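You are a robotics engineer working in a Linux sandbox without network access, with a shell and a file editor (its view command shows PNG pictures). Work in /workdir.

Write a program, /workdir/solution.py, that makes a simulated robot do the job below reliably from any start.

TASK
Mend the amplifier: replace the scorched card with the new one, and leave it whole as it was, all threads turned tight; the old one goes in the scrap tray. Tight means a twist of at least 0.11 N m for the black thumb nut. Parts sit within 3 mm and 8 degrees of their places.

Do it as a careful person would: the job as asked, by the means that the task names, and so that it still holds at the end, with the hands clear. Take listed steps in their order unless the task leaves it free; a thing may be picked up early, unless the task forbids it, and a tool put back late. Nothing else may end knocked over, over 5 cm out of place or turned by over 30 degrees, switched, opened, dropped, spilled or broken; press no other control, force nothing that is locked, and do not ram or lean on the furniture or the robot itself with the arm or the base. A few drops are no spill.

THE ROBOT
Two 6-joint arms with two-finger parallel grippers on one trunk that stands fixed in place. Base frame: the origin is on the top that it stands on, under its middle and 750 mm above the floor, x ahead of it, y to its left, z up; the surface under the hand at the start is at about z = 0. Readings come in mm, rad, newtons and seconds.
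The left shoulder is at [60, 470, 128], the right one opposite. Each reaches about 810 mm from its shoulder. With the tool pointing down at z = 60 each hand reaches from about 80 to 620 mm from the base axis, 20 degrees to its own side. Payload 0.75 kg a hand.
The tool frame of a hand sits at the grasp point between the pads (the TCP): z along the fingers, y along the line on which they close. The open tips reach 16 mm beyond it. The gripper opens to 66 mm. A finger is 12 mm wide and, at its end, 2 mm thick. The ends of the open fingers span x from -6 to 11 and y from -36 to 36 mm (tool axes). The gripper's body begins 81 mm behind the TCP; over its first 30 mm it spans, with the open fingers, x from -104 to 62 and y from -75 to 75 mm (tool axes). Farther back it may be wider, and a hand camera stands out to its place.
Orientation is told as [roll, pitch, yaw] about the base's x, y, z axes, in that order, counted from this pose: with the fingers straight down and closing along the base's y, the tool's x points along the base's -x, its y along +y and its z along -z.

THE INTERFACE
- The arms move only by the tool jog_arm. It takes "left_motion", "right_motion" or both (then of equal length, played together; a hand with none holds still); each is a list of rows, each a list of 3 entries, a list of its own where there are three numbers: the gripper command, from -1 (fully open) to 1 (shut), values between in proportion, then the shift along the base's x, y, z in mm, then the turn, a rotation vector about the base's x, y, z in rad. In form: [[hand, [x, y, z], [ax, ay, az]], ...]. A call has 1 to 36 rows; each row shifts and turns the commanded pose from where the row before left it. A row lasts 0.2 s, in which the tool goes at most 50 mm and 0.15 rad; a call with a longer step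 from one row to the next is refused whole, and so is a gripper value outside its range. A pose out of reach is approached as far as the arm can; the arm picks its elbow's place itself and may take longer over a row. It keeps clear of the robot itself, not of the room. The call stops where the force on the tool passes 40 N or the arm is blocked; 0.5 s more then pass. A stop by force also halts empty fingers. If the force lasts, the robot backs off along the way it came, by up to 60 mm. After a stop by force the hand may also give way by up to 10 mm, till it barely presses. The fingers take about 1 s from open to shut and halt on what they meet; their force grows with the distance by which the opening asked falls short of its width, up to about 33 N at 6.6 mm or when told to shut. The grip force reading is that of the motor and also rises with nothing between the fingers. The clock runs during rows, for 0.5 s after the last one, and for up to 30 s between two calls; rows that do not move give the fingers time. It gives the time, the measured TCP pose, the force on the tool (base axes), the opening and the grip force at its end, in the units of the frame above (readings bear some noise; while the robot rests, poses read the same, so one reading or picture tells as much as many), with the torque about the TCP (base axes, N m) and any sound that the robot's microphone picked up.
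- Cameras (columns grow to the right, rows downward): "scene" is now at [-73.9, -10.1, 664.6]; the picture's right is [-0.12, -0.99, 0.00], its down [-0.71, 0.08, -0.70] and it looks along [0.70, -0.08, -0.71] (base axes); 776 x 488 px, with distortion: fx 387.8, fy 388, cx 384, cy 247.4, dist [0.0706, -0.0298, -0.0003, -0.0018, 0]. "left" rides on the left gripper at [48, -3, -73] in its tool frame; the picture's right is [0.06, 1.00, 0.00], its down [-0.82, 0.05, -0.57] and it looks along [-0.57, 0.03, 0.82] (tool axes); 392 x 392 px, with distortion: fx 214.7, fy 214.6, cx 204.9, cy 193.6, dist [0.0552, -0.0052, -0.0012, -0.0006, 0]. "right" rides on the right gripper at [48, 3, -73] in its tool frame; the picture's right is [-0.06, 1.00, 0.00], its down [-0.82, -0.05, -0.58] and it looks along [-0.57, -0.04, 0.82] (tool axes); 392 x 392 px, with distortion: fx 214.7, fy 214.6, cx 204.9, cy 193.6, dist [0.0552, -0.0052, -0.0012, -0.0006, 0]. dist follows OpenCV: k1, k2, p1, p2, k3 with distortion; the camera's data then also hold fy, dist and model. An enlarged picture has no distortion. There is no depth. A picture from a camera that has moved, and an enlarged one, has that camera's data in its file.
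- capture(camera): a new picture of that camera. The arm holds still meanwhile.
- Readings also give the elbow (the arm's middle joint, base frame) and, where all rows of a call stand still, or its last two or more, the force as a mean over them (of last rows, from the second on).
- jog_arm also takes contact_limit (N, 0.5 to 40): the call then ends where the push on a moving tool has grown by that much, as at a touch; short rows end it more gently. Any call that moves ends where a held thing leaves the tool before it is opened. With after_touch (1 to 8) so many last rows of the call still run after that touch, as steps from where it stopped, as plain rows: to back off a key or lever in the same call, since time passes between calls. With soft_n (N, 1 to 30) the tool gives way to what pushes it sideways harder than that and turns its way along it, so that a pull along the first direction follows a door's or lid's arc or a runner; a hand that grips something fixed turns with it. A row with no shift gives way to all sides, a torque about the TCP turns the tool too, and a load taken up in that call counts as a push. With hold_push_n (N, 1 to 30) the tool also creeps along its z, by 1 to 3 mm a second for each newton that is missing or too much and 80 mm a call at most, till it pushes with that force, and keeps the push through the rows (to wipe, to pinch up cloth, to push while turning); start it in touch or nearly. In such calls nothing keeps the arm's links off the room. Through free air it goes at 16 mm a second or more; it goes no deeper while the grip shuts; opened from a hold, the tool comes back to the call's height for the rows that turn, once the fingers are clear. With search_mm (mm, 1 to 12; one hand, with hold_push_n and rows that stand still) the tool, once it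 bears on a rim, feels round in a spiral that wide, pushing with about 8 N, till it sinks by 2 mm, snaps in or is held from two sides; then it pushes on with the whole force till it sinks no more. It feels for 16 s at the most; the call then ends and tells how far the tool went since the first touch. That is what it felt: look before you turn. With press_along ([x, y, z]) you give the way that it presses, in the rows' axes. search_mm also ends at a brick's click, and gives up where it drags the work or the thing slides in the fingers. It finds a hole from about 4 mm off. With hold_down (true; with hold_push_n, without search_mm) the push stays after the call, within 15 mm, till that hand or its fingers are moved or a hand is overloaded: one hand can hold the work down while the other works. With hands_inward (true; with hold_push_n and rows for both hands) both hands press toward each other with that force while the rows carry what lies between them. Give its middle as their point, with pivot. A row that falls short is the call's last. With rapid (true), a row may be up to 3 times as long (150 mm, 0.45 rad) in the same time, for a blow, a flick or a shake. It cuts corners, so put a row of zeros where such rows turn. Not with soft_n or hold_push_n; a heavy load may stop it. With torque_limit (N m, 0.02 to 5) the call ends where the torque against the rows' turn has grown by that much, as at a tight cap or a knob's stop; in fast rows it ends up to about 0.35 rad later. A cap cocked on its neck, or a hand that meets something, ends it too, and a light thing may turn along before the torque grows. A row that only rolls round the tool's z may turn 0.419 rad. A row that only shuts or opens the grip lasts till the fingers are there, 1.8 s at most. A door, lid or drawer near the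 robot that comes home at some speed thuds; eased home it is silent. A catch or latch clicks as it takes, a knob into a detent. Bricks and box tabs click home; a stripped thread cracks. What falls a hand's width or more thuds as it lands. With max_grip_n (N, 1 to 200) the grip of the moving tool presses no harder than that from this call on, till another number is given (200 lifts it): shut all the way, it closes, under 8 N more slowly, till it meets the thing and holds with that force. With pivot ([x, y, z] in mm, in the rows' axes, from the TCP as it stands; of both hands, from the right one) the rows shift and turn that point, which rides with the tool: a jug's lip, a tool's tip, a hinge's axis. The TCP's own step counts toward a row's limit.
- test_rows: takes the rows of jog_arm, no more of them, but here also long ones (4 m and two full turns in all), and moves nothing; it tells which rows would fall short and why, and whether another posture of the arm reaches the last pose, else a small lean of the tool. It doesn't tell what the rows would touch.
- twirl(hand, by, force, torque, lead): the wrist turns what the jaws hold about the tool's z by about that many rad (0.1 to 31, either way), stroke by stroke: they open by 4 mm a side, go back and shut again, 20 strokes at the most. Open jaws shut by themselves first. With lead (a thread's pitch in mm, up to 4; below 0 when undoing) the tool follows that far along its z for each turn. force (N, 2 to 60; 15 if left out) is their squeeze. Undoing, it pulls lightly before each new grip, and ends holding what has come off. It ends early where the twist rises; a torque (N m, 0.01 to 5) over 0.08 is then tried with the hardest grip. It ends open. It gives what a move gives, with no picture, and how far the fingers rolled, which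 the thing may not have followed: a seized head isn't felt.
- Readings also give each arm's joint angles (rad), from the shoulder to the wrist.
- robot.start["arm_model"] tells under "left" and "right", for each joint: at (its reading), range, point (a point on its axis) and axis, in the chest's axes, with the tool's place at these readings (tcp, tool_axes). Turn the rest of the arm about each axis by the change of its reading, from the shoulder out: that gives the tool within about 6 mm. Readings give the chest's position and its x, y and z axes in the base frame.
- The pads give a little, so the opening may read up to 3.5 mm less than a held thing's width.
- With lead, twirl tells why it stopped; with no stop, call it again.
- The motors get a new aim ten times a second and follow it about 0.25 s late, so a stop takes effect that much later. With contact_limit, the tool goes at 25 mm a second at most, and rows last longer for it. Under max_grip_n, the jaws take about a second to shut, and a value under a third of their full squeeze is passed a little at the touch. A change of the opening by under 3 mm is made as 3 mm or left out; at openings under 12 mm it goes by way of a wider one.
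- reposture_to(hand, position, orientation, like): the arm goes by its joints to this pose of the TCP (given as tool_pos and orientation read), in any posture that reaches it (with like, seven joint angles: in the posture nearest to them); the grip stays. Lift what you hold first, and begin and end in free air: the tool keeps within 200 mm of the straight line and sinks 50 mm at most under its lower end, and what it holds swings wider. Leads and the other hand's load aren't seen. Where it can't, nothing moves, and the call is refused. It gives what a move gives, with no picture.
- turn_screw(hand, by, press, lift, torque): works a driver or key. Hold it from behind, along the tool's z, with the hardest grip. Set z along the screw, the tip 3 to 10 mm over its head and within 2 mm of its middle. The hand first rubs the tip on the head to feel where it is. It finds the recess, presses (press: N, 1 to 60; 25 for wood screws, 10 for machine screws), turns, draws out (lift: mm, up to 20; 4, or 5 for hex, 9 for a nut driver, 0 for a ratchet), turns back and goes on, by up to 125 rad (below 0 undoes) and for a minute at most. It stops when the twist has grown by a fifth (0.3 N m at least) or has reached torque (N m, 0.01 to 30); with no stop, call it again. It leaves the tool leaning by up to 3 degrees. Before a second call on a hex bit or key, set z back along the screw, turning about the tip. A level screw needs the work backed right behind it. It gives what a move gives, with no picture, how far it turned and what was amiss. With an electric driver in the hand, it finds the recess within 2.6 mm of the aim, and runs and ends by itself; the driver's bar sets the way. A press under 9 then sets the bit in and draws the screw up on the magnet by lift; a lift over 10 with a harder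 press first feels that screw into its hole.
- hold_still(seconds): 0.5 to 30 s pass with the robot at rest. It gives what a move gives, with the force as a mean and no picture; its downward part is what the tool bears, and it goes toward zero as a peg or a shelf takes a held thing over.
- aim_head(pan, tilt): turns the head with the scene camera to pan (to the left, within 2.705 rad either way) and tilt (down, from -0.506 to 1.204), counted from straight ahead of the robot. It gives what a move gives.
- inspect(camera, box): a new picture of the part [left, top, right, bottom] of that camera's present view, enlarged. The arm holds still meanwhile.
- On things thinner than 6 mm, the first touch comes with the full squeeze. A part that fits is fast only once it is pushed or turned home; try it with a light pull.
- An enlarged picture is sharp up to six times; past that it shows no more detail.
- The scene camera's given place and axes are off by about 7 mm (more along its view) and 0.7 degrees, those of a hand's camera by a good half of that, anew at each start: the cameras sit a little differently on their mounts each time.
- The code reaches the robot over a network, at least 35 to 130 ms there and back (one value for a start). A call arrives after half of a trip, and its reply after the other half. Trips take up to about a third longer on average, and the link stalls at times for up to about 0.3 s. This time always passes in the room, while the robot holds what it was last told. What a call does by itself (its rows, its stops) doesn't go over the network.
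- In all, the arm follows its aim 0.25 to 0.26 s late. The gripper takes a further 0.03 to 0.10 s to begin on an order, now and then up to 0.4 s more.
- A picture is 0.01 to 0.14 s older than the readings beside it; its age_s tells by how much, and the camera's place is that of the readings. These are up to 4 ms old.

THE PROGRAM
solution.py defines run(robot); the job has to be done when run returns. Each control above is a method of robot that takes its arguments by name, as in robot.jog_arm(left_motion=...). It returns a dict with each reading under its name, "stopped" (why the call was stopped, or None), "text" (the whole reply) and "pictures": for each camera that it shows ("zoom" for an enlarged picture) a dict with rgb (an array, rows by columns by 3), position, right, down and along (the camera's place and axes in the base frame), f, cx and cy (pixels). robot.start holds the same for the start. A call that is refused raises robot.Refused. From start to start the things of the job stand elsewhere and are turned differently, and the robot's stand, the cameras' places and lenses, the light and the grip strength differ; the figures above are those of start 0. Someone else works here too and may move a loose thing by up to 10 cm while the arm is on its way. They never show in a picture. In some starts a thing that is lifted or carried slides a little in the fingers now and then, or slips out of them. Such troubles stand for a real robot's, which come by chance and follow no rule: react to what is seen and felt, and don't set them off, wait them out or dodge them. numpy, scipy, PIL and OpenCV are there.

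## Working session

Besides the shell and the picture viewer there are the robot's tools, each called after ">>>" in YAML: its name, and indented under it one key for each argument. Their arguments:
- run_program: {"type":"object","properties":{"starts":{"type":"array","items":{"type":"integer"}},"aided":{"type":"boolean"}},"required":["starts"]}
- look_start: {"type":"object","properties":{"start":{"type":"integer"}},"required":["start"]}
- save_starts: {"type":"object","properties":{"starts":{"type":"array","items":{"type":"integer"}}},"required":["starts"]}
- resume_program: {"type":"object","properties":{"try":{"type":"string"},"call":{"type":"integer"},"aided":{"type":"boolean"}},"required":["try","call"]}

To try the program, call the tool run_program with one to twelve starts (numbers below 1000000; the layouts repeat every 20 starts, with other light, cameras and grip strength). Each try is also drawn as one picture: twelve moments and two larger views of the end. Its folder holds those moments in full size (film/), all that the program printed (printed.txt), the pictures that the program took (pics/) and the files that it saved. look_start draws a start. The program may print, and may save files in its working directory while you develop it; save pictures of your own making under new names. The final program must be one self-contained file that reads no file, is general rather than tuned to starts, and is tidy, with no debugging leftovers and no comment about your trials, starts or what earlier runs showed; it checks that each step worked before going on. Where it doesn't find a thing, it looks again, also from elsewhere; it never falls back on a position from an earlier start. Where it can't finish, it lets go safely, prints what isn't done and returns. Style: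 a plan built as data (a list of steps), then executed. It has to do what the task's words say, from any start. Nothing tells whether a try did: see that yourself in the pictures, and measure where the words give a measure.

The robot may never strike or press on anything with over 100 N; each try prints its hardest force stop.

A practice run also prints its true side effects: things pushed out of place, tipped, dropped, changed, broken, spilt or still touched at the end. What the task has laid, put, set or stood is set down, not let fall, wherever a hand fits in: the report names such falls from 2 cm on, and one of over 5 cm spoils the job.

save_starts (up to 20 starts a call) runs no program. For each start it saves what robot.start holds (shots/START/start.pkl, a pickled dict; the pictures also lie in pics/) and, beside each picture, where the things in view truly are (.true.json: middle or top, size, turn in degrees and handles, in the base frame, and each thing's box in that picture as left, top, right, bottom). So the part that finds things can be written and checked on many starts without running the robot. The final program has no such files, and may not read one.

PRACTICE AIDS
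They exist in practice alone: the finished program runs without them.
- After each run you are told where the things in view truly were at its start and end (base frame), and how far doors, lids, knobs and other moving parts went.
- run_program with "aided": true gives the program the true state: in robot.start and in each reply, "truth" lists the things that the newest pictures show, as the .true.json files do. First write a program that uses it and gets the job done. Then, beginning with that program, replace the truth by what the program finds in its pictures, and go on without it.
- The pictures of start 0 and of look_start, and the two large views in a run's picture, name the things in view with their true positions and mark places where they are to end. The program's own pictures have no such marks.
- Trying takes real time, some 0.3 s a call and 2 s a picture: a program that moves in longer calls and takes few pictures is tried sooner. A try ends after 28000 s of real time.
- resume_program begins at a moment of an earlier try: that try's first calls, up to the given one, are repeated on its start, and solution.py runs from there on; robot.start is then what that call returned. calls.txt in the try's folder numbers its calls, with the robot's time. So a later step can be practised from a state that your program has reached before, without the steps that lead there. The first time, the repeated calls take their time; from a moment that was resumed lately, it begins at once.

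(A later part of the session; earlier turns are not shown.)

```bash
cd /workdir && cat src/30_shapes* src/35_finding*
```

```text
# -------------------------------------------------------- what things look like

STUDS = np.array([(-51, 81), (51, 81), (-51, -81), (51, -81)], float)


def finger_corners(gap, side):
    """Corners of a finger's silhouette in the tool frame, from its inner root to its outer."""
    y = side * (gap / 2 + 0.3)
    low, high = np.array([-2.6, y, 16]), np.array([7.7, y, 16])
    back = high + [0, side * 1.2, 0]
    return low + [-15.5, side * 3.9, -70], low, high, back, back + [8.9, side * 15.6, -40]


def finger_shape(gap):
    shape = Shape()
    for side in (-1, 1):
        root, low, high, back, ridge = finger_corners(gap, side)
        shape.line(low, high, -side * Y, "light", step=0.8)
        shape.line(back, back + 0.6 * (ridge - back), X, "light", step=1.2)
        shape.line(low, low + 0.35 * (root - low), -side * Y, "light", step=1.2)
    return shape


def nut_shape():
    """Origin in the middle of its foot."""
    shape = Shape().outline(circle(0, 0, 11.1, 36), 14, "light", -1, bottom=5)
    shape.outline(circle(0, 0, 2.95, 12), 14, "light", -1)
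    for x, y in ((7.5, 7.5), (10, 4), (4, 10)):
        shape.solid((-x, -y, 5), (x, y, 14))
    return shape


def lid_shape():
    """Origin in the middle of its underside."""
    shape = Shape().outline(oblong(0, 0, 65, 95), 3, "blue", bottom=0, trim=2)
    for x, y in itertools.product(range(-28, 29, 8), (-45, 45)):
        shape.outline(oblong(x, y, 1.5, 13), 3.1, "light", -1, step=7, trim=1.5)
    return shape.solid((-36, -8, 3), (36, 8, 26))


def case_shape():
    """The open amplifier. Origin on the table, under its middle."""
    shape = Shape().outline(oblong(0, 0, 65, 95), 63, "light", trim=3, step=4)
    shape.outline(oblong(0, 0, 62.1, 92.1), 63, "light", -1, trim=3, step=4)
    shape.outline(oblong(0, -28, 37.5, 50), 12.4, "green", trim=2)
    shape.outline(oblong(-11.95, -28, 2.75, 7.2), 12.4, "light", step=1.5)
    shape.outline(circle(0, 58, 18.25, 36), 43.7, "blue").solid((-16, 40, 5), (16, 76, 43))
    for x, y in STUDS:
        out_x, out_y = np.sign(x), np.sign(y)
        shape.line((x - 10 * out_x, y - 8, 62.4), (x - 10 * out_x, y + 8, 62.4), out_x * X, "light")
        shape.line((x - 8, y - 10 * out_y, 62.4), (x + 8, y - 10 * out_y, 62.4), out_y * Y, "light")
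        shape.solid((x - 9.5, y - 9.5, 5), (x + 9.5, y + 9.5, 62))
    for y in (-74, 18):
        shape.outline(circle(0, y, 5.65, 16), 51, "light").solid((-4, y - 4, 5), (4, y + 4, 50))
    return shape


def bar_shape():
    """Origin in the middle of its underside; it is long in y."""
    shape = Shape().solid((-6, -24, 0), (6, 24, 11.5)).solid((-6, -42, 0), (6, 42, 3.5))
    for side in (-1, 1):
        x, out = side * 6.4, side * X
        shape.line((x, -24, 11.2), (x, 24, 11.2), -out, "yellow", -out, 2)
        shape.line((x, -38, 0.5), (x, 38, 0.5), -out, "yellow", out, 2)
        shape.line((x, -39, 3.5), (x, -26, 3.5), -out, "yellow", -out, 2)
        shape.line((x, 26, 3.5), (x, 39, 3.5), -out, "yellow", -out, 2)
        shape.outline(circle(0, side * 46, 8), 4, "yellow", bottom=0)
        shape.outline(circle(0, side * 46, 3, 12), 4, "yellow", -1)
    return shape


def card_back_shape():
    """Origin under the middle of its plug; x points to its back, y along it, z up."""
    shape = Shape().solid((2.5, -14, 13.3), (8.4, 14, 37.7)).solid((1, -32, 11.5), (2, 32, 37.5))
    shape.outline(oblong(-7, 0, 2.8, 7.1), 38.3, "light", step=0.85)
    shape.line((2.5, -33, 11), (2.5, 33, 11), Z, "green", X, 2)
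    shape.line((0.6, -28.5, -0.5), (0.6, 28.5, -0.5), -Z, "either", X, 1.2)
    for side in (-1, 1):
        shape.line((2.5, side * 17, 38.4), (2.5, side * 33, 38.4), -Z, "green", X, 2)
        shape.line((2.5, side * 33.2, 11), (2.5, side * 33.2, 38), -side * Y, "green", X, 2)
        shape.line((2.8, side * 30.1, 1.5), (2.8, side * 30.1, 10), side * Y, "either", X, 1.2)
    for y in range(-15, 16, 5):
        for side, end in ((-1, 13), (1, 38)):
            shape.line((9, y + side, 13), (9, y + side, 38), -side * Y, "light", X, 4, 2)
            shape.line((9, y - 0.5, end), (9, y + 0.5, end), -side * Z, "light", X)
    return shape


def card_body():
    return Shape().solid((1, -33, 0), (3, 33, 37.7)).solid((-9, -16, 13), (9, 16, 37.7))


def card_top_shape():
    """The new card, upright and seen from above."""
    shape = card_body().outline(oblong(-7, 0, 2.1, 7.1), 38.3, "light", step=1.5)
    shape.line((0.95, -33, 38), (0.95, 33, 38), X, "green", Z, 2.5)
    shape.line((3, -33, 38), (3, 33, 38), -X, "green", Z, 2.5)
    for side in (-1, 1):
        shape.line((1.4, side * 33, 38), (2.6, side * 33, 38), -side * Y, "green", Z, 0.5, 0.2)
        shape.line((-8.3, side * 21, 28.5), (-8.3, side * 29, 28.5), X, "blue", Z, 1.5)
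        for y in (-25.1, 25.1):
            rim = y + side * 4.5
            shape.line((-7, rim, 27.5), (0, rim, 27.5), -side * Y, "blue", Z, 1.5)
        for y in range(-15, 16, 5):
            for x in (4, -8.5) if abs(y) >= 10 else (4,):
                shape.line((x, y + side, 38), (x + 4.5, y + side, 38), -side * Y, "light", Z, 1.5)
    for y in range(-15, 15, 5):
        shape.line((-3.1, y + 2, 38), (-3.1, y + 3, 38), X, "light", Z)
    return shape


LYING = frame((25.5, 0, 9), np.c_[Z, Y, -X])   # the card on its face, its heat sink over the origin
NUT, LID, CASE, BAR = nut_shape(), lid_shape(), case_shape(), bar_shape()
CARD_BODY, CARD_TOP = card_body(), card_top_shape()
LYING_CARD = Shape().plus(card_back_shape(), LYING)
SCRAP_TRAY = Shape().outline(oblong(0, 0, 50, 65), 22, "red", trim=8)


# ------------------------------------------------------------------- finding

class Look(NamedTuple):
    """How a thing that stands level is found: first as a blob, then by its edges."""
    shape: Shape
    tone: str             # of the blob, or "striped"
    blob: tuple           # its middle, in the shape's frame
    size: float           # its radius
    play: float           # how far off that middle the blob may seem to be
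    swing: float          # the turn either way that covers all the ways the thing can stand
    least: float          # edge points that have to match
    tilt: float = 0.03    # by how much a fit may tilt it
    twins: tuple = ()     # turns about its z under which it looks much the same


def grid(pose, half_x, half_y, cell):
    """Points that cover an oblong in the xy plane of a pose."""
    xs, ys = np.meshgrid(np.arange(-half_x, half_x, cell), np.arange(-half_y, half_y, cell))
    return carry(pose, np.dstack([xs, ys, 0 * xs]))


def blobs(view, look, centre, radius, count):
    """The few places within radius of a point, at its height, that are most like the blob."""
    cell = look.size / 10
    points = grid(frame(centre), radius + 3 * look.size, radius + 3 * look.size, cell)
    pixels = view.project(carry(inv(view.pose), points))
    shown = sample(view.hidden, pixels) < 0.5

    def smooth(image, sigma):
        return (cv2.GaussianBlur(image * shown, (0, 0), sigma)
                / (cv2.GaussianBlur(shown.astype(np.float32), (0, 0), sigma) + 1e-3))

    plan = sample(view.tone("light" if look.tone == "striped" else look.tone, 0.5), pixels)
    if look.tone == "striped":
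        plan = abs(smooth(plan, 0.6) - smooth(plan, 1.5))
    level = smooth(sample(view.tone("light", 0.5), pixels), 18) + 30
    merit = cv2.GaussianBlur((plan - smooth(plan, 18)) / level * shown, (0, 0), 6)
    peaks = (merit >= cv2.dilate(merit, np.ones((21, 21)))) & (merit > 0.004)
    peaks &= norm(points - centre) < radius
    return points[peaks][np.argsort(-merit[peaks])[:count]]


def is_good(fit, look):
    return fit.share > (0.45 if look.twins else 0.5) and fit.matched > look.least


def recognise(view, look, near, radius, count=3, up=2.5):
    """Poses of the thing within radius of a pose at which it might stand, the likeliest first."""
    blob, doubt, fits = np.array(look.blob, float), (5, 5, up, look.tilt, look.tilt, 0.1), []
    for place in [carry(near, blob), *blobs(view, look, carry(near, blob), radius, count)]:
        expected = inv(view.pose) @ shifted(near, place - carry(near, blob))
        starts = search(view, look.shape, expected, (look.play, look.play, 0, look.swing), blob, 3)
        starts += [starts[0] @ spin(Z * angle) for angle in look.twins]
        fits.append(max((refine([view], look.shape, start, start, doubt, blob) for start in starts),
                        key=lambda fit: fit.score))
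    fits.sort(key=lambda fit: -fit.score)
    return [view.pose @ fit.pose for fit in fits if is_good(fit, look)]


def is_plain(view, pose, half_x, half_y):
    """Whether nothing lies on an oblong patch of the table."""
    pixels = view.project(carry(inv(view.pose), grid(pose, half_x, half_y, 2)))
    slope = norm(sample(view.slopes("light", 1.2), pixels))
    return sample(view.hidden, pixels).max() < 0.5 and np.percentile(slope, 98) < 0.045
```

```bash
cd /workdir && cat src/40_arm* src/50_parts*
```

```text
# ---------------------------------------------------------------------- arms

JOINTS = [0, 1, 3, 4, 5, 6]
WEIGHT = np.array([[0, -15.3, -9.4, 2, 0.6, 0], [0, -5.2, 0, 0, 0, 0]]) * 1e-3
FRICTION = np.array([[4.7, 10.9, 6.5, 2.7, 3, 4.7], [0, 2.7, 0, 0, 0, 0]]) * 1e-3
JITTER = np.array([1.3, 2, 2.2, 1.8, 2.2, 2]) * 1e-3  # by which a joint that moves lands off
STIFFNESS = np.array([240, 190, 190, 50, 45, 30]) * 1e3   # of each joint, in N mm a rad
WRIST_END = 2.925                                     # the last joint's reach either way
FINE = (0.5, 0.5, 0.8, 0.012, 0.012, 0.012)
FAIR = (0.9, 0.9, 1.1, 0.018, 0.018, 0.025)


class Trouble(Exception):
    """A step has not worked as it should."""


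class Link:
    """The robot, its newest readings and the sounds that it has heard."""

    def __init__(self, robot):
        self.robot, self.readings, self.heard = robot, robot.start, ""

    def call(self, control, **arguments):
        reply = getattr(self.robot, control)(**arguments)
        if "time_s" in reply:
            self.readings = reply
            self.heard += str(reply.get("heard") or "")
        return reply

    def view(self, camera, box=None):
        if box is None:
            return View(self.call("capture", camera=camera)["pictures"][camera])
        box = [int(round(edge)) for edge in box]
        return View(self.call("inspect", camera=camera, box=box)["pictures"]["zoom"])


class Chain:
    """Kinematics of one arm. The last joint counts as a roll about the tool's z."""

    def __init__(self, model, chest):
        axes = Rotation.from_matrix(np.array(model["tool_axes"]).T).as_matrix()
        self.tool = frame(np.array(model["tcp"]) + chest, axes)
        self.signs = np.r_[np.ones(5), np.sign(np.dot(model["axis"][6], axes[:, 2]))]
        self.zero = np.array(model["at"])[JOINTS] * self.signs
        self.points = np.array(model["point"])[JOINTS] + chest
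        self.axes = np.array(model["axis"])[JOINTS] * self.signs[:, None]
        self.axes /= norm(self.axes)[:, None]
        self.limits = np.array(model["range"])[JOINTS]

    def forward(self, joints):
        """The tool's pose and its Jacobian."""
        pose, axes, points = np.eye(4), [], []
        for axis, point, angle in zip(self.axes, self.points, joints - self.zero):
            axes.append(pose[:3, :3] @ axis)
            points.append(carry(pose, point))
            step = turn(axis * angle)
            pose = pose @ frame(point - step @ point, step)
        pose = pose @ self.tool
        return pose, np.vstack([np.cross(axes, pose[:3, 3] - np.array(points)).T, np.array(axes).T])

    def inverse(self, goal, joints):
        """The joint angles, near the given ones, that bring the tool to the goal."""
        joints, lever = np.array(joints, float), np.array([1, 1, 1, 200, 200, 200])
        for _ in range(40):
            pose, jacobian = self.forward(joints)
            miss = np.r_[goal[:3, 3] - pose[:3, 3], turn_of(goal @ inv(pose))] * lever
            if norm(miss) < 0.01:
                break
            jacobian = jacobian * lever[:, None]
            step = np.linalg.solve(jacobian.T @ jacobian + 20 * np.eye(6), jacobian.T @ miss)
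            joints += step / max(1, abs(step).max() / 0.4)
        return joints

    def posture(self, goal):
        """The joint angles for a goal, with the elbow up and the wrist not flipped."""
        joints = self.zero.copy()
        for _ in range(2):
            joints[5] += yaw_of(inv(self.forward(joints)[0]) @ goal)
            joints = self.inverse(goal, joints)
        joints[5] = wrap(joints[5])
        return joints

    def slack(self, goal):
        """How far, in rad, the goal keeps the arm from stretched out and the wrist from its ends."""
        joints = self.posture(goal)
        if norm(self.forward(joints)[0][:3, 3] - goal[:3, 3]) > 0.5:
            return -1.0, -1.0
        return min(joints[2] - 0.55, 2.1 - joints[4]), WRIST_END - abs(joints[5])


class Arm:
    """One arm. Poses are true ones: the readings, corrected by what its camera has shown."""

    def __init__(self, link, side):
        self.link, self.side, self.sign = link, side, 1 if side == "left" else -1
        start = link.robot.start
        self.chain = Chain(start["arm_model"][side], np.array(start["chest position"]))
        self.home = pointing_down((230, self.sign * 450, 190))
        self.lens = View(start["pictures"][side])
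        self.mount = inv(self.reading) @ self.lens.pose
        self.twist, self.shift = np.eye(3), np.zeros(3)
        self.command, self.grip, self.busy = self.reading, -1.0, False
        self.weight, self.friction = WEIGHT.copy(), FRICTION.copy()

    def read(self, name):
        return np.array(self.link.readings[f"{self.side}_{name}"])

    @property
    def reading(self):
        axes = Rotation.from_euler("xyz", self.read("orientation")).as_matrix() @ FINGERS_DOWN
        return frame(self.read("tool_pos"), axes)

    @property
    def pose(self):
        return self.as_true(self.reading)

    @property
    def joints(self):
        return self.chain.inverse(self.reading, self.read("joint angles")[JOINTS] * self.chain.signs)

    @property
    def gap(self):
        return float(self.read("finger_gap"))

    def as_true(self, reading):
        return frame(reading[:3, 3] + self.shift, self.twist @ reading[:3, :3])

    def as_read(self, pose):
        return frame(pose[:3, 3] - self.shift, self.twist.T @ pose[:3, :3])

    def correct(self, pose):
        """Takes note of where the tool truly is."""
        self.twist = pose[:3, :3] @ self.reading[:3, :3].T
        self.shift = pose[:3, 3] - self.reading[:3, 3]

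    def lag(self, joints):
        """By how much the arm's weight, and by how much friction, holds each joint back."""
        radius = norm(self.chain.forward(joints)[0][:2, 3] - self.chain.points[0, :2])
        terms = np.array([1, (radius - 400) / 100])
        return terms @ self.weight, np.maximum(terms @ self.friction, 0.001)

    def order(self, joints, way=0):
        """The command that holds the joints there, or brings them there moving that way."""
        sag, band = self.lag(joints)
        return self.chain.forward(joints + sag + way * band)[0]

    def learn(self, before, way):
        """Adapts the lag to how the joints have followed a move through free air."""
        joints = self.joints
        sag, band = self.lag(joints)
        strain = self.chain.inverse(self.command, joints) - joints - sag
        moved = way * (joints - before) > 0.0015
        way = np.where(moved, way, np.sign(strain))
        excess = np.clip(strain - way * band, -0.008, 0.008) * (moved | (abs(strain) > band))
        self.weight[0] += 0.35 * excess
        self.friction[0] += 0.25 * excess * way

    def rows(self, *commands):
        """Rows that lead through the commands, none longer than a row may be."""
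        rows = []
        for command in commands:
            shift, swing = command[:3, 3] - self.command[:3, 3], turn_of(command @ inv(self.command))
            parts = int(max(norm(shift) / 48, norm(swing) / 0.147)) + 1
            rows += [[self.grip, (shift / parts).tolist(), (swing / parts).tolist()]] * parts
            self.command = command
        return rows

    def gripping(self, gap):
        """The row that opens or shuts the fingers."""
        self.grip = float(np.clip(1 - gap / 33, -1, 1))
        return self.rows(self.command)

    def turning_wrist(self, angle):
        """The rows that bring the last joint to an angle, with the others at ease."""
        return self.easing() + self.rolling(angle - self.joints[5])

    def rolling(self, angle, rate=0.418):
        """The rows that turn the last joint alone."""
        count = int(abs(angle) / rate) + 1
        self.command = self.command @ spin(Z * angle)
        return [[self.grip, [0, 0, 0], (self.command[:3, 2] * angle / count).tolist()]] * count

    def send(self, rows, **options):
        for first in range(0, len(rows), 36):
            reply = self.link.call("jog_arm", **{f"{self.side}_motion": rows[first:first + 36]},
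                                   **options)
            if reply["stopped"]:
                self.command = self.order(self.joints)
                return reply["stopped"]
        return None

    def glide(self, rows):
        """Sends rows that nothing should stop."""
        stopped = self.send(rows)
        if stopped:
            raise Trouble(stopped)

    def reposture(self, pose):
        """Goes to a pose through free air, and so learns the command anew."""
        joints = self.chain.posture(self.as_read(pose))
        command = self.order(joints)
        angles = Rotation.from_matrix(command[:3, :3] @ FINGERS_DOWN).as_euler("xyz")
        self.link.call("reposture_to", hand=self.side, position=command[:3, 3].tolist(),
                       orientation=angles.tolist(),
                       like=np.insert(joints * self.chain.signs, 2, 0).tolist())
        self.command = command

    def slack(self, goal):
        return self.chain.slack(self.as_read(goal))

    def check_reach(self, goal):
        if self.slack(goal)[0] < -0.4:
            raise Trouble("a place is out of reach")

    def reachable(self, goal):
        """The goal, leant toward the shoulder and drawn nearer to it as far as need be."""
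        out = (goal[:3, 3] - self.chain.points[0]) * [1, 1, 0]
        out /= norm(out)
        for step in range(40):
            pose = frame(goal[:3, 3] - out * 10 * max(step - 8, 0),
                         turn(np.cross(out, Z) * 0.05 * min(step, 8)) @ goal[:3, :3])
            if self.slack(pose)[0] >= 0:
                return pose
        raise Trouble("a place is out of reach")

    def line(self, joints, goal, pace):
        """Rows for a straight line with each joint's friction allowed for, and how it ends."""
        start, end = self.chain.forward(joints)[0], self.as_read(goal)
        shift, swing = end[:3, 3] - start[:3, 3], turn_of(end @ inv(start))
        count = int(max(norm(shift) / pace, norm(swing) / 0.12)) + 1
        rows = []
        for part in np.arange(1, count + 1) / count:
            ahead = self.chain.inverse(frame(start[:3, 3] + shift * part,
                                             turn(swing * part) @ start[:3, :3]), joints)
            way = np.sign(ahead - joints) * (abs(ahead - joints) * count > 0.003)
            rows += self.rows(self.order(ahead, way))
            joints = ahead
        return rows, joints, way

    def move(self, goal, pace=25.0, free=True):
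        """A straight line at about pace mm a row."""
        self.check_reach(goal)
        before = self.joints
        rows, _, way = self.line(before, goal, pace)
        self.glide(rows + self.rows(self.command))
        if free:
            self.learn(before, way)

    def push(self, goal, force):
        """Strains the joints so that the tool, held up at the goal, pushes with a force."""
        joints = self.chain.inverse(self.as_read(goal), self.joints)
        jacobian, force = self.chain.forward(joints)[1], self.twist.T @ force
        way = np.linalg.solve(jacobian, np.r_[force / norm(force), 0, 0, 0])
        command = self.order(joints + jacobian[:3].T @ force / STIFFNESS,
                             np.sign(way) * (abs(way) > 3e-4))
        self.glide(self.rows(command, command))

    def rub(self, force):
        """Pushes down with a force while the wrist wiggles the tool in a widening spiral."""
        self.push(self.pose, -Z * force)
        joints = self.chain.inverse(self.command, self.joints)
        spiral = [(0.008 + 0.001 * k) * np.array([0, 0, 0, np.cos(k), np.sin(k), np.sin(1.6 * k)])
                  for k in range(19)]
        self.glide(self.rows(*[self.chain.forward(joints + wiggle)[0] for wiggle in spiral],
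                             self.command))

    def travel(self, goal, height):
        """Up to a height, across with the wrist turned the way that is open, and down."""
        self.check_reach(goal)
        joints, rows = self.joints, []
        above = self.reachable(at_height(goal, max(height, goal[2, 3])))
        if self.pose[2, 3] < height - 3:
            rows, joints, _ = self.line(joints, self.reachable(at_height(self.pose, height)), 30)
        angle = self.chain.posture(self.as_read(above))[5] - joints[5]
        if abs(angle) > 1.0:
            rows += self.rolling(angle)
            joints = joints + np.eye(6)[5] * angle
        across, joints, way = self.line(joints, above, 42)
        rows, before = rows + across, self.joints
        if goal[2, 3] < height - 3:
            rows += self.rows(self.command)
            before, (down, _, way) = joints, self.line(joints, goal, 22)
            rows += down
        self.glide(rows + self.rows(self.command))
        self.learn(before, way)

    def settle(self, goal, tolerance=FINE, tries=8):
        """Nudges as few joints as will do until the tool is within tolerance of the goal."""
        end, scale = self.as_read(goal), 1 / np.array(tolerance)
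        for attempt in range(tries + 1):
            reading, joints = self.reading, self.joints
            miss = scale * np.r_[end[:3, 3] - reading[:3, 3], turn_of(end @ inv(reading))]
            if miss @ miss < 2 or attempt == tries:
                return miss @ miss
            jacobian, choices = self.chain.forward(joints)[1] * scale[:, None], []
            for used in list(itertools.product((0, 1), repeat=6))[1:]:
                columns = jacobian * used
                step = np.linalg.lstsq(columns, miss, rcond=None)[0] * used
                choices.append((np.sum((miss - columns @ step) ** 2)
                                + np.sum((columns * JITTER) ** 2) / 2, step))
            step = np.clip(min(choices, key=lambda choice: choice[0])[1], -0.06, 0.06)
            self.glide(self.rows(*[self.order(joints + step, np.sign(step))] * 2))
            self.learn(joints, np.sign(step))

    def easing(self):
        """The row that takes the strain off the joints."""
        return self.rows(self.order(self.joints))

    def jaws(self, gap):
        """Opens or shuts the fingers with the joints at ease."""
        self.send(self.easing() + self.gripping(gap))

    def view(self, point=None, radius=None):
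        """A picture of the hand's camera, whole or round a point, with the fingers masked."""
        eye = self.pose @ self.mount
        box = None if point is None else self.lens.box_around(carry(inv(eye), point), radius)
        view = self.link.view(self.side, box)
        view.pose = eye
        for side in (-1, 1):
            corners = finger_corners(self.gap, side)
            outline = [*corners, corners[-1] + side * 90 * Y, corners[0] + side * 90 * Y]
            view.hide(carry(inv(self.mount), outline), round(view.focal[0] / 90))
        return view

    def calibrate(self):
        """Finds the camera's place on the hand from the fingertips; returns whether they show."""
        self.jaws(30)
        view = self.link.view(self.side, (130, 105, 280, 255))
        fit = locate([view], finger_shape(self.gap), inv(self.mount),
                     (4.5, 4.5, 4.5, 0.003, 0.003, 0.003), (0, 0, 10))
        if fit.share > 0.6:
            self.mount = inv(fit.pose)
        return fit.share > 0.6




# --------------------------------------------------------------------- parts

NUTS = ("front left nut", "rear left nut", "front right nut", "rear right nut")


class Grip(NamedTuple):
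    pose: np.ndarray              # of the tool, in the part's frame
    width: float                  # the fingers' gap on the part
    makeshift: bool = False       # it only serves to fetch the part from an awkward place


@dataclass(eq=False)
class Part:
    """A thing of the job: how it is seen, held and seated, and where it is now."""
    name: str
    look: Look
    grips: list                   # the one for its seat comes first
    opening: float = 0            # the gap with which the fingers go round it
    turns: tuple = (0,)           # turns about its z that make no difference to it
    seat: np.ndarray = None       # its pose in the amplifier's frame
    lead: float = 0               # how far above its seat it first touches
    spots: tuple = ()             # places to put it aside at, from the amplifier, for a left hand
    room: tuple = ()              # half the size of the free patch that it needs there
    side: str = None              # the hand that deals with it
    seated: bool = False
    rise: float = 0               # how far above its seat it stands on its thread
    place: np.ndarray = None      # where its hand last knew it to stand loose, as read
    grip: Grip = None             # how its hand has taken it
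    held: np.ndarray = None       # its pose in the tool's frame

    @property
    def period(self):
        """The least turn about its z that makes no difference to it."""
        return self.turns[1] if self.turns[1:] else 2 * np.pi

    @property
    def stand(self):
        """Its pose in the amplifier's frame while it is seated."""
        return shifted(self.seat, Z * self.rise)


def pinch(height, yaw=0.0, pitch=0.0, depth=0.0, ahead=2.5):
    """A tool pose that has a point of its pads, at a depth beyond the TCP, over the origin."""
    return pointing_down((0, 0, height), yaw, pitch) @ frame((-ahead, 0, -depth))


def make_parts():
    half_turn, quarter_turns = (0, np.pi), (0, np.pi / 2, -np.pi / 2)
    upright = dict(grips=[Grip(pinch(40, -np.pi / 2, 0.3), 17)], opening=44,
                   seat=frame((0, -28, 12)), lead=8, side="right")
    nut_grips = [Grip(pinch(19, ahead=1), 20.7),
                 *[Grip(pinch(9.5, 0, pitch, 10), 20.7, True) for pitch in (0.5, -0.5)]]
    card_grips = [Grip(pinch(16 + 2.5 * abs(pitch), yaw, pitch, 12), width, pitch != 0 or width < 30)
                  for pitch in (0, 0.3, -0.3, 0.6, -0.6)
                  for yaw, width in ((0, 30.7), (np.pi, 30.7), (np.pi / 2, 24), (-np.pi / 2, 24))]
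    parts = [
        Part(name, Look(NUT, "dark", (0, 0, 10), 11, 8, 0, 14, 0.004), nut_grips, 36, quarter_turns,
             frame((*stud, 66)), 8, [(-116, y, 5) for y in range(30, 400, 60)], (13, 24), seated=True)
        for name, stud in zip(NUTS, STUDS)]
    parts += [
        Part("lid", Look(LID, "blue", (0, 0, 3), 80, 50, np.pi / 2, 60), [Grip(pinch(25), 13.5)], 36,
             half_turn, frame((0, 0, 63)), 11,
             [(-240, 170, 0), (-240, 110, 0), (-70, 230, 5), (-70, 310, 5)], (70, 100), seated=True),
        Part("bar", Look(BAR, "yellow", (0, 0, 8), 14, 30, np.pi / 2, 40, 0.01),
             [Grip(pinch(19, -np.pi / 2, 0.3), 11.7)], 36, half_turn, frame((0, -28, 51)), 9,
             [(x, y, 5) for y in (190, 310) for x in (-60, -110)], (22, 58), "right", True),
        Part("scorched card", Look(CARD_BODY, "dark", (0, 0, 20), 20, 20, np.pi, 40), **upright,
             seated=True),
        Part("new card", Look(CARD_TOP, "green", (0, 0, 38), 20, 10, np.pi, 40, 0.04), **upright),
        Part("lying card", Look(LYING_CARD, "striped", (0, 0, 17), 11, 10, np.pi, 60, 0.06, (np.pi,)),
             card_grips, 52, spots=[(x, y, 5) for y in (200, 290) for x in (-60, 0)], room=(45, 45),
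             side="left"),
        Part("transformer", None, [Grip(pinch(0, np.pi / 2, 0.6, 16, -2.6), 0)],
             seat=frame((0, 51, 43.7)), side="left"),
        Part("scrap tray", Look(SCRAP_TRAY, "red", (0, 0, 12), 50, 45, 0.6, 45), upright["grips"],
             turns=half_turn, side="right")]
    return {part.name: part for part in parts}
```

```bash
cd /workdir && sed -n 1,300p src/60_job.py
```

```text
# ----------------------------------------------------------------------- job

TRAVEL = 130                                  # the TCP's height on its way from place to place
STROKE = 2 * WRIST_END
PITCH = 0.8 / (2 * np.pi)                     # of the studs' thread, in mm a rad
TIGHT = 0.14                                  # the growth in twist that ends the tightening
THREAD = 5.0                                  # how far a nut rises until it is free
HANDOVER = frame((200, 0, 150), turn(Z * np.pi / 2) @ turn(-Y * np.pi / 4)) @ frame((0, 0, -30))
PATCHES = [(20, 190), (190, 60), (20, 400), (-200, 170), (20, -100), (-200, -100), (190, 300)]
LOOKOUTS = [(130, 50), (130, -70), (80, 200), (-70, 190), (0, 340), (-140, 40), (-140, -90),
            (-240, 170)]
PROBES = [(0, 0), (1.4, 0), (-1.4, 0), (0, 1.4), (0, -1.4)]


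class Hands:
    """What the robot knows of the bench, and the moves that the steps have in common."""

    def __init__(self, robot):
        self.link = Link(robot)
        self.arms = {side: Arm(self.link, side) for side in ("left", "right")}
        self.parts = make_parts()
        self.amp = None           # the amplifier's pose
        self.head = None          # a picture of the scene camera, with its true pose

    def amplifier(self):
        """The amplifier's shape as it is now."""
        closed = self.parts["lid"].seated
        shape = Shape() if closed else CASE
        for part in self.parts.values():
            if part.seated and closed == (part.seat[2, 3] > 60):
                shape = shape.plus(part.look.shape, part.stand)
        return shape

    def overview(self, point=None, radius=None):
        """A picture of the scene camera, whole or round a point."""
        eye = self.head.pose
        box = None if point is None else self.head.box_around(carry(inv(eye), point), radius)
        view = self.link.view("scene", box)
        view.pose = eye
        return view

    def relocate(self):
        """Looks with the scene camera where the amplifier is now; returns whether it is seen."""
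        view = self.overview(self.amp[:3, 3], 230)
        shape, pose = self.amplifier(), self.amp
        for across, around in ((50, 0.2), (10, 0.05)):
            fit = locate([view], shape, inv(view.pose) @ pose,
                         (across, across, 2, 0.01, 0.01, around), (0, 0, 60), 6)
            pose = view.pose @ fit.pose
            pose = flat(*pose[:2, 3], 0, yaw_of(pose))
        if fit.share > 0.5:
            self.amp = pose
        return fit.share > 0.5

    def hand_view(self, arm, point=None, radius=None, of=None):
        """A picture of a hand's camera, which knows what the hand's load hides."""
        view = arm.view(point, radius)
        view.solids = [(inv(arm.mount) @ part.held, part.look.shape.boxes)
                       for part in self.parts.values()
                       if part.side == arm.side and part.held is not None and part is not of]
        return view

    def fix(self, arm, doubt=4):
        """Corrects the arm's pose by where its camera sees the amplifier."""
        view = self.hand_view(arm)
        pivot = carry(inv(self.amp), at_height(arm.pose, 65)[:3, 3])
        fit = locate([view], self.amplifier(), inv(view.pose) @ self.amp,
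                     (doubt, doubt, 2 + doubt / 3, 0.04, 0.04, 0.04), pivot)
        if fit.share < 0.4 or fit.matched < 40:
            raise Trouble("the amplifier isn't where it was")
        arm.correct(self.amp @ inv(fit.pose) @ inv(arm.mount))

    def sight(self, part, pose, across, up):
        """The part's pose as its hand sees it, near a given one."""
        look = part.look
        size = norm(look.shape.arrays[0] - look.blob).max()
        view = self.hand_view(self.arms[part.side], carry(pose, look.blob), size + 12, part)
        doubt = (across, across, up, look.tilt, look.tilt, min(look.swing + 0.004, 0.04))
        fit, *twins = [locate([view], look.shape, inv(view.pose) @ pose @ spin(Z * angle), doubt,
                              look.blob) for angle in (0, *look.twins)]
        fit = max([fit] + [twin for twin in twins if twin.score > 1.08 * fit.score],
                  key=lambda fit: fit.score)
        if not is_good(fit, look):
            raise Trouble(f"the {part.name} isn't seen where it should be")
        return view.pose @ fit.pose

    def gauge(self, part):
        """Measures how the part sits in the hand."""
        self.check_hold(part)
        tool = self.arms[part.side].pose
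        part.held = inv(tool) @ self.sight(part, tool @ part.held, 2, 2)

    def holds(self, part):
        return part.held is not None and abs(self.arms[part.side].gap - part.grip.width) < 2.5

    def check_hold(self, part):
        if not self.holds(part):
            raise Trouble(f"the {part.name} isn't in the hand")

    def go_home(self, arm):
        if not arm.busy and norm(arm.pose[:3, 3] - arm.home[:3, 3]) > 40:
            arm.travel(arm.home, TRAVEL + 20)

    def arm_for(self, part):
        """The part's arm, with the other one out of its way."""
        if part.side is None:
            part.side = "left" if (self.amp @ part.seat)[1, 3] > 0 else "right"
        self.go_home(self.arms["right" if part.side == "left" else "left"])
        return self.arms[part.side]

    def awkwardness(self, part, tool):
        """How badly a tool pose on the part suits the arm's reach and the amplifier's bulk."""
        arm, half = self.arms[part.side], part.opening / 2
        outline = [(x, side * y, z) for side in (-1, 1) for x, y, z in (
            (-6, half + 3, 16), (11, half + 3, 16), (-10, half + 12, -5), (14, half + 12, -5),
            (-12, half + 20, -25), (17, half + 20, -25), (-20, half + 32, -50), (20, half + 32, -50),
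            (-104, 75, -81), (62, 75, -81), (-104, 0, -81), (62, 0, -60))]
        slack = min(*arm.slack(tool), *arm.slack(backed(tool, 28)))
        inside = np.min([72, 99, 78] - abs(carry(inv(self.amp) @ tool, outline)), axis=1)
        outward = tool[:3, 0] @ (arm.chain.points[0] - tool[:3, 3]) / 600
        return 20 * (slack < 0) - 4 * min(slack, 0.3) + np.maximum(inside, 0).sum() + 0.3 * outward

    def best_grip(self, part, pose):
        """The part's pose, turned as makes no difference to it, and the handiest grip on it."""
        choices = []
        for grip, angle in itertools.product(part.grips, part.turns):
            turned = pose @ spin(Z * angle)
            choices.append((self.awkwardness(part, turned @ grip.pose) + abs(angle) + 3 * grip.makeshift
                            + 6 * lean_of(grip.pose @ frame(axes=FINGERS_DOWN)), turned, grip))
        return min(choices, key=lambda choice: choice[0])[1:]

    def nearest_grip(self, part, pose):
        """The grip on the part that the hand is lined up with."""
        seen = inv(self.arms[part.side].pose) @ pose
        return min(part.grips, key=lambda grip: norm(turn_of(seen @ grip.pose)))

    def is_at_amplifier(self, pose):
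        return np.all(abs((inv(self.amp) @ pose)[:2, 3]) < (70, 100))

    def loose(self, part, view, near, radius):
        """The poses at which a picture shows the part, rather than one of its like."""
        taken = [self.amp @ other.seat if other.seated else self.arms[other.side].as_true(other.place)
                 for other in self.parts.values() if other.name in NUTS and other is not part
                 and part.name in NUTS]
        return [pose for pose in recognise(view, part.look, near, radius, 6 if taken else 4)
                if self.is_at_amplifier(pose) == (near[2, 3] > 25)
                and all(norm(pose[:2, 3] - other[:2, 3]) > 19 for other in taken)]

    def hints(self, part):
        """Poses near which a loose part may stand, the likeliest first."""
        arm = self.arms[part.side]
        if part.place is not None:
            last = arm.as_true(part.place)
            yield last
            if self.is_at_amplifier(last):
                yield from self.loose(part, self.hand_view(arm), at_height(last, 4), 160)[:1]
        for x, y in PATCHES:
            self.go_home(arm)
            patch = self.amp @ frame((x, arm.sign * y, 4))
            yield from self.loose(part, self.overview(patch[:3, 3], 170), patch, 170)[:1]
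        for x, y in LOOKOUTS:
            patch = self.amp @ frame((x, arm.sign * y, 4))
            arm.travel(arm.reachable(pointing_down(patch[:3, 3] + (-10, 0, TRAVEL + 30))), TRAVEL + 30)
            yield from self.loose(part, self.hand_view(arm), patch, 130)[:1]

    def find(self, part):
        """Brings the part's hand over it, wherever it stands loose, and returns its pose."""
        arm = self.arm_for(part)
        for pose in self.hints(part):
            for _ in range(3):
                hint, grip = self.best_grip(part, pose)
                tool = hint @ grip.pose
                way = max(TRAVEL + part.look.size - 10 - tool[2, 3], 70) / -tool[2, 2]
                arm.travel(arm.reachable(backed(tool, way)), TRAVEL)
                view = self.hand_view(arm, carry(hint, part.look.blob), 100 + part.look.size)
                poses = self.loose(part, view, hint, 120)
                if not poses:
                    break
                pose = min(poses, key=lambda found: norm(found[:2, 3] - hint[:2, 3]) // 20)
                part.place, miss = arm.as_read(pose), difference(hint, pose)
                if norm(miss[:2]) < 25 and abs(wrap(miss[5], part.period)) < 0.4:
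                    return pose
        raise Trouble(f"the {part.name} is nowhere to be seen")

    def close_on(self, part, pose, grip):
        """Goes the last way to a grip on the part and shuts the fingers."""
        arm = self.arms[part.side]
        arm.move(pose @ grip.pose, 7)
        arm.settle(pose @ grip.pose, FAIR)
        arm.jaws(0)
        part.grip, part.held = grip, inv(arm.pose) @ pose
        part.seated = part.seated and arm.gap > 3
        self.check_hold(part)

    def let_go(self, part):
        """Opens the fingers and draws them clear."""
        arm = self.arms[part.side]
        arm.jaws(part.opening)
        part.held = None
        arm.move(shifted(arm.pose, Z * 20), 10)

    def pick_up(self, part):
        """The arm that holds the loose part; picks it up if it is not in the hand."""
        arm = self.arm_for(part)
        if not self.holds(part):
            part.held = None
            arm.jaws(part.opening)
            pose, grip = self.best_grip(part, self.find(part))
            arm.travel(backed(pose @ grip.pose, 28), TRAVEL)
            pose = self.sight(part, pose, 4, 2)
            arm.move(backed(pose @ self.nearest_grip(part, pose).pose, 12), 8)
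            pose = self.sight(part, pose, 2, 1)
            self.close_on(part, pose, self.nearest_grip(part, pose))
            arm.move(backed(arm.pose, 26), 7, free=False)
            self.gauge(part)
        return arm

    def hold(self, part):
        """The arm that holds the loose part in a grip that is fit for work."""
        self.pick_up(part)
        if part.grip.makeshift:
            self.put_aside(part)
        return self.pick_up(part)

    def over_seat(self, part, goal):
        """Brings the part's hand just over a pose at the amplifier, looking as it comes down."""
        arm = self.arm_for(part)
        arm.travel(arm.reachable(at_height(goal, TRAVEL)), TRAVEL)
        self.fix(arm, 8)
        arm.move(goal, 15)
        self.fix(arm)
        return arm

    def seat_of(self, part):
        """The pose of the part's seat; for a nut, turned so that the camera looks inward."""
        x, y = part.seat[:2, 3]
        return self.amp @ part.seat @ spin(Z * np.arctan2(-y, -x) * (part.name in NUTS))

    def grasp(self, part, wrist=None):
        """Takes hold of a seated part; of a nut, with the wrist at an angle."""
        seat, grip = shifted(self.seat_of(part), Z * part.rise / 2), part.grips[0]
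        self.arm_for(part).jaws(part.opening)
        arm = self.over_seat(part, shifted(seat @ grip.pose, Z * 18))
        if wrist is not None:
            arm.glide(arm.turning_wrist(wrist))
            seat = flat(*seat[:3, 3], heading(arm.pose))
        self.close_on(part, seat, grip)
        return arm

    def rises(self, arm, lift, pace=4):
        """Lifts the hand a little; whether it has followed or is held back."""
        start = arm.pose
        for extra in (0, 2):
            arm.move(shifted(start, Z * (lift + extra)), pace, free=False)
            if arm.pose[2, 3] - start[2, 3] > max(lift / 2, lift - 6):
                return True
        return False

    def set_down(self, part, spot):
        """Lowers the held part onto a spot until that bears it, and lets go."""
        arm, goal = self.arms[part.side], spot @ inv(part.held)
        if norm(arm.pose[:2, 3] - goal[:2, 3]) > 15:
            arm.travel(shifted(goal, Z * 14), TRAVEL)
        else:
            arm.move(shifted(goal, Z * 14), 15)
        self.check_hold(part)
        for depth in (4, 8, 12, 16):
            arm.move(shifted(goal, -Z * depth), 4, free=False)
            if arm.pose[2, 3] > goal[2, 3] - depth + 2.5:
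                break
        part.place = arm.as_read(arm.pose @ part.held)
        self.let_go(part)

    def put_aside(self, part):
        """Sees to it that the part stands loose, away from the amplifier."""
        if not self.holds(part) and not self.is_at_amplifier(self.find(part)):
            return
        arm, view = self.pick_up(part), self.overview()
        for x, y, z in part.spots:
            spot = self.amp @ frame((x, arm.sign * y, z))
            if is_plain(view, spot, *part.room):
                turns = part.turns if len(part.turns) > 1 else np.arange(-1, 3) * np.pi / 2
                angle = min(turns, key=lambda angle: abs(angle) + self.awkwardness(
                    part, spot @ spin(Z * angle) @ inv(part.held)))
                self.set_down(part, spot @ spin(Z * angle))
                self.sight(part, arm.as_true(part.place), 3, 1)
                return
        raise Trouble(f"there is no room for the {part.name}")

    def height(self, part):
        """How far the held part is above its seat."""
        return (self.arms[part.side].pose @ part.held)[2, 3] - part.seat[2, 3]

    def aim(self, part, height, probe=(0, 0)):
        """The tool pose that has the held part so far over its seat."""
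        return shifted(self.seat_of(part), (*probe, height)) @ inv(part.held)

    def engage(self, part):
        """Lowers the held part onto its pins or into its socket; returns where it went in."""
        arm = self.arms[part.side]
```

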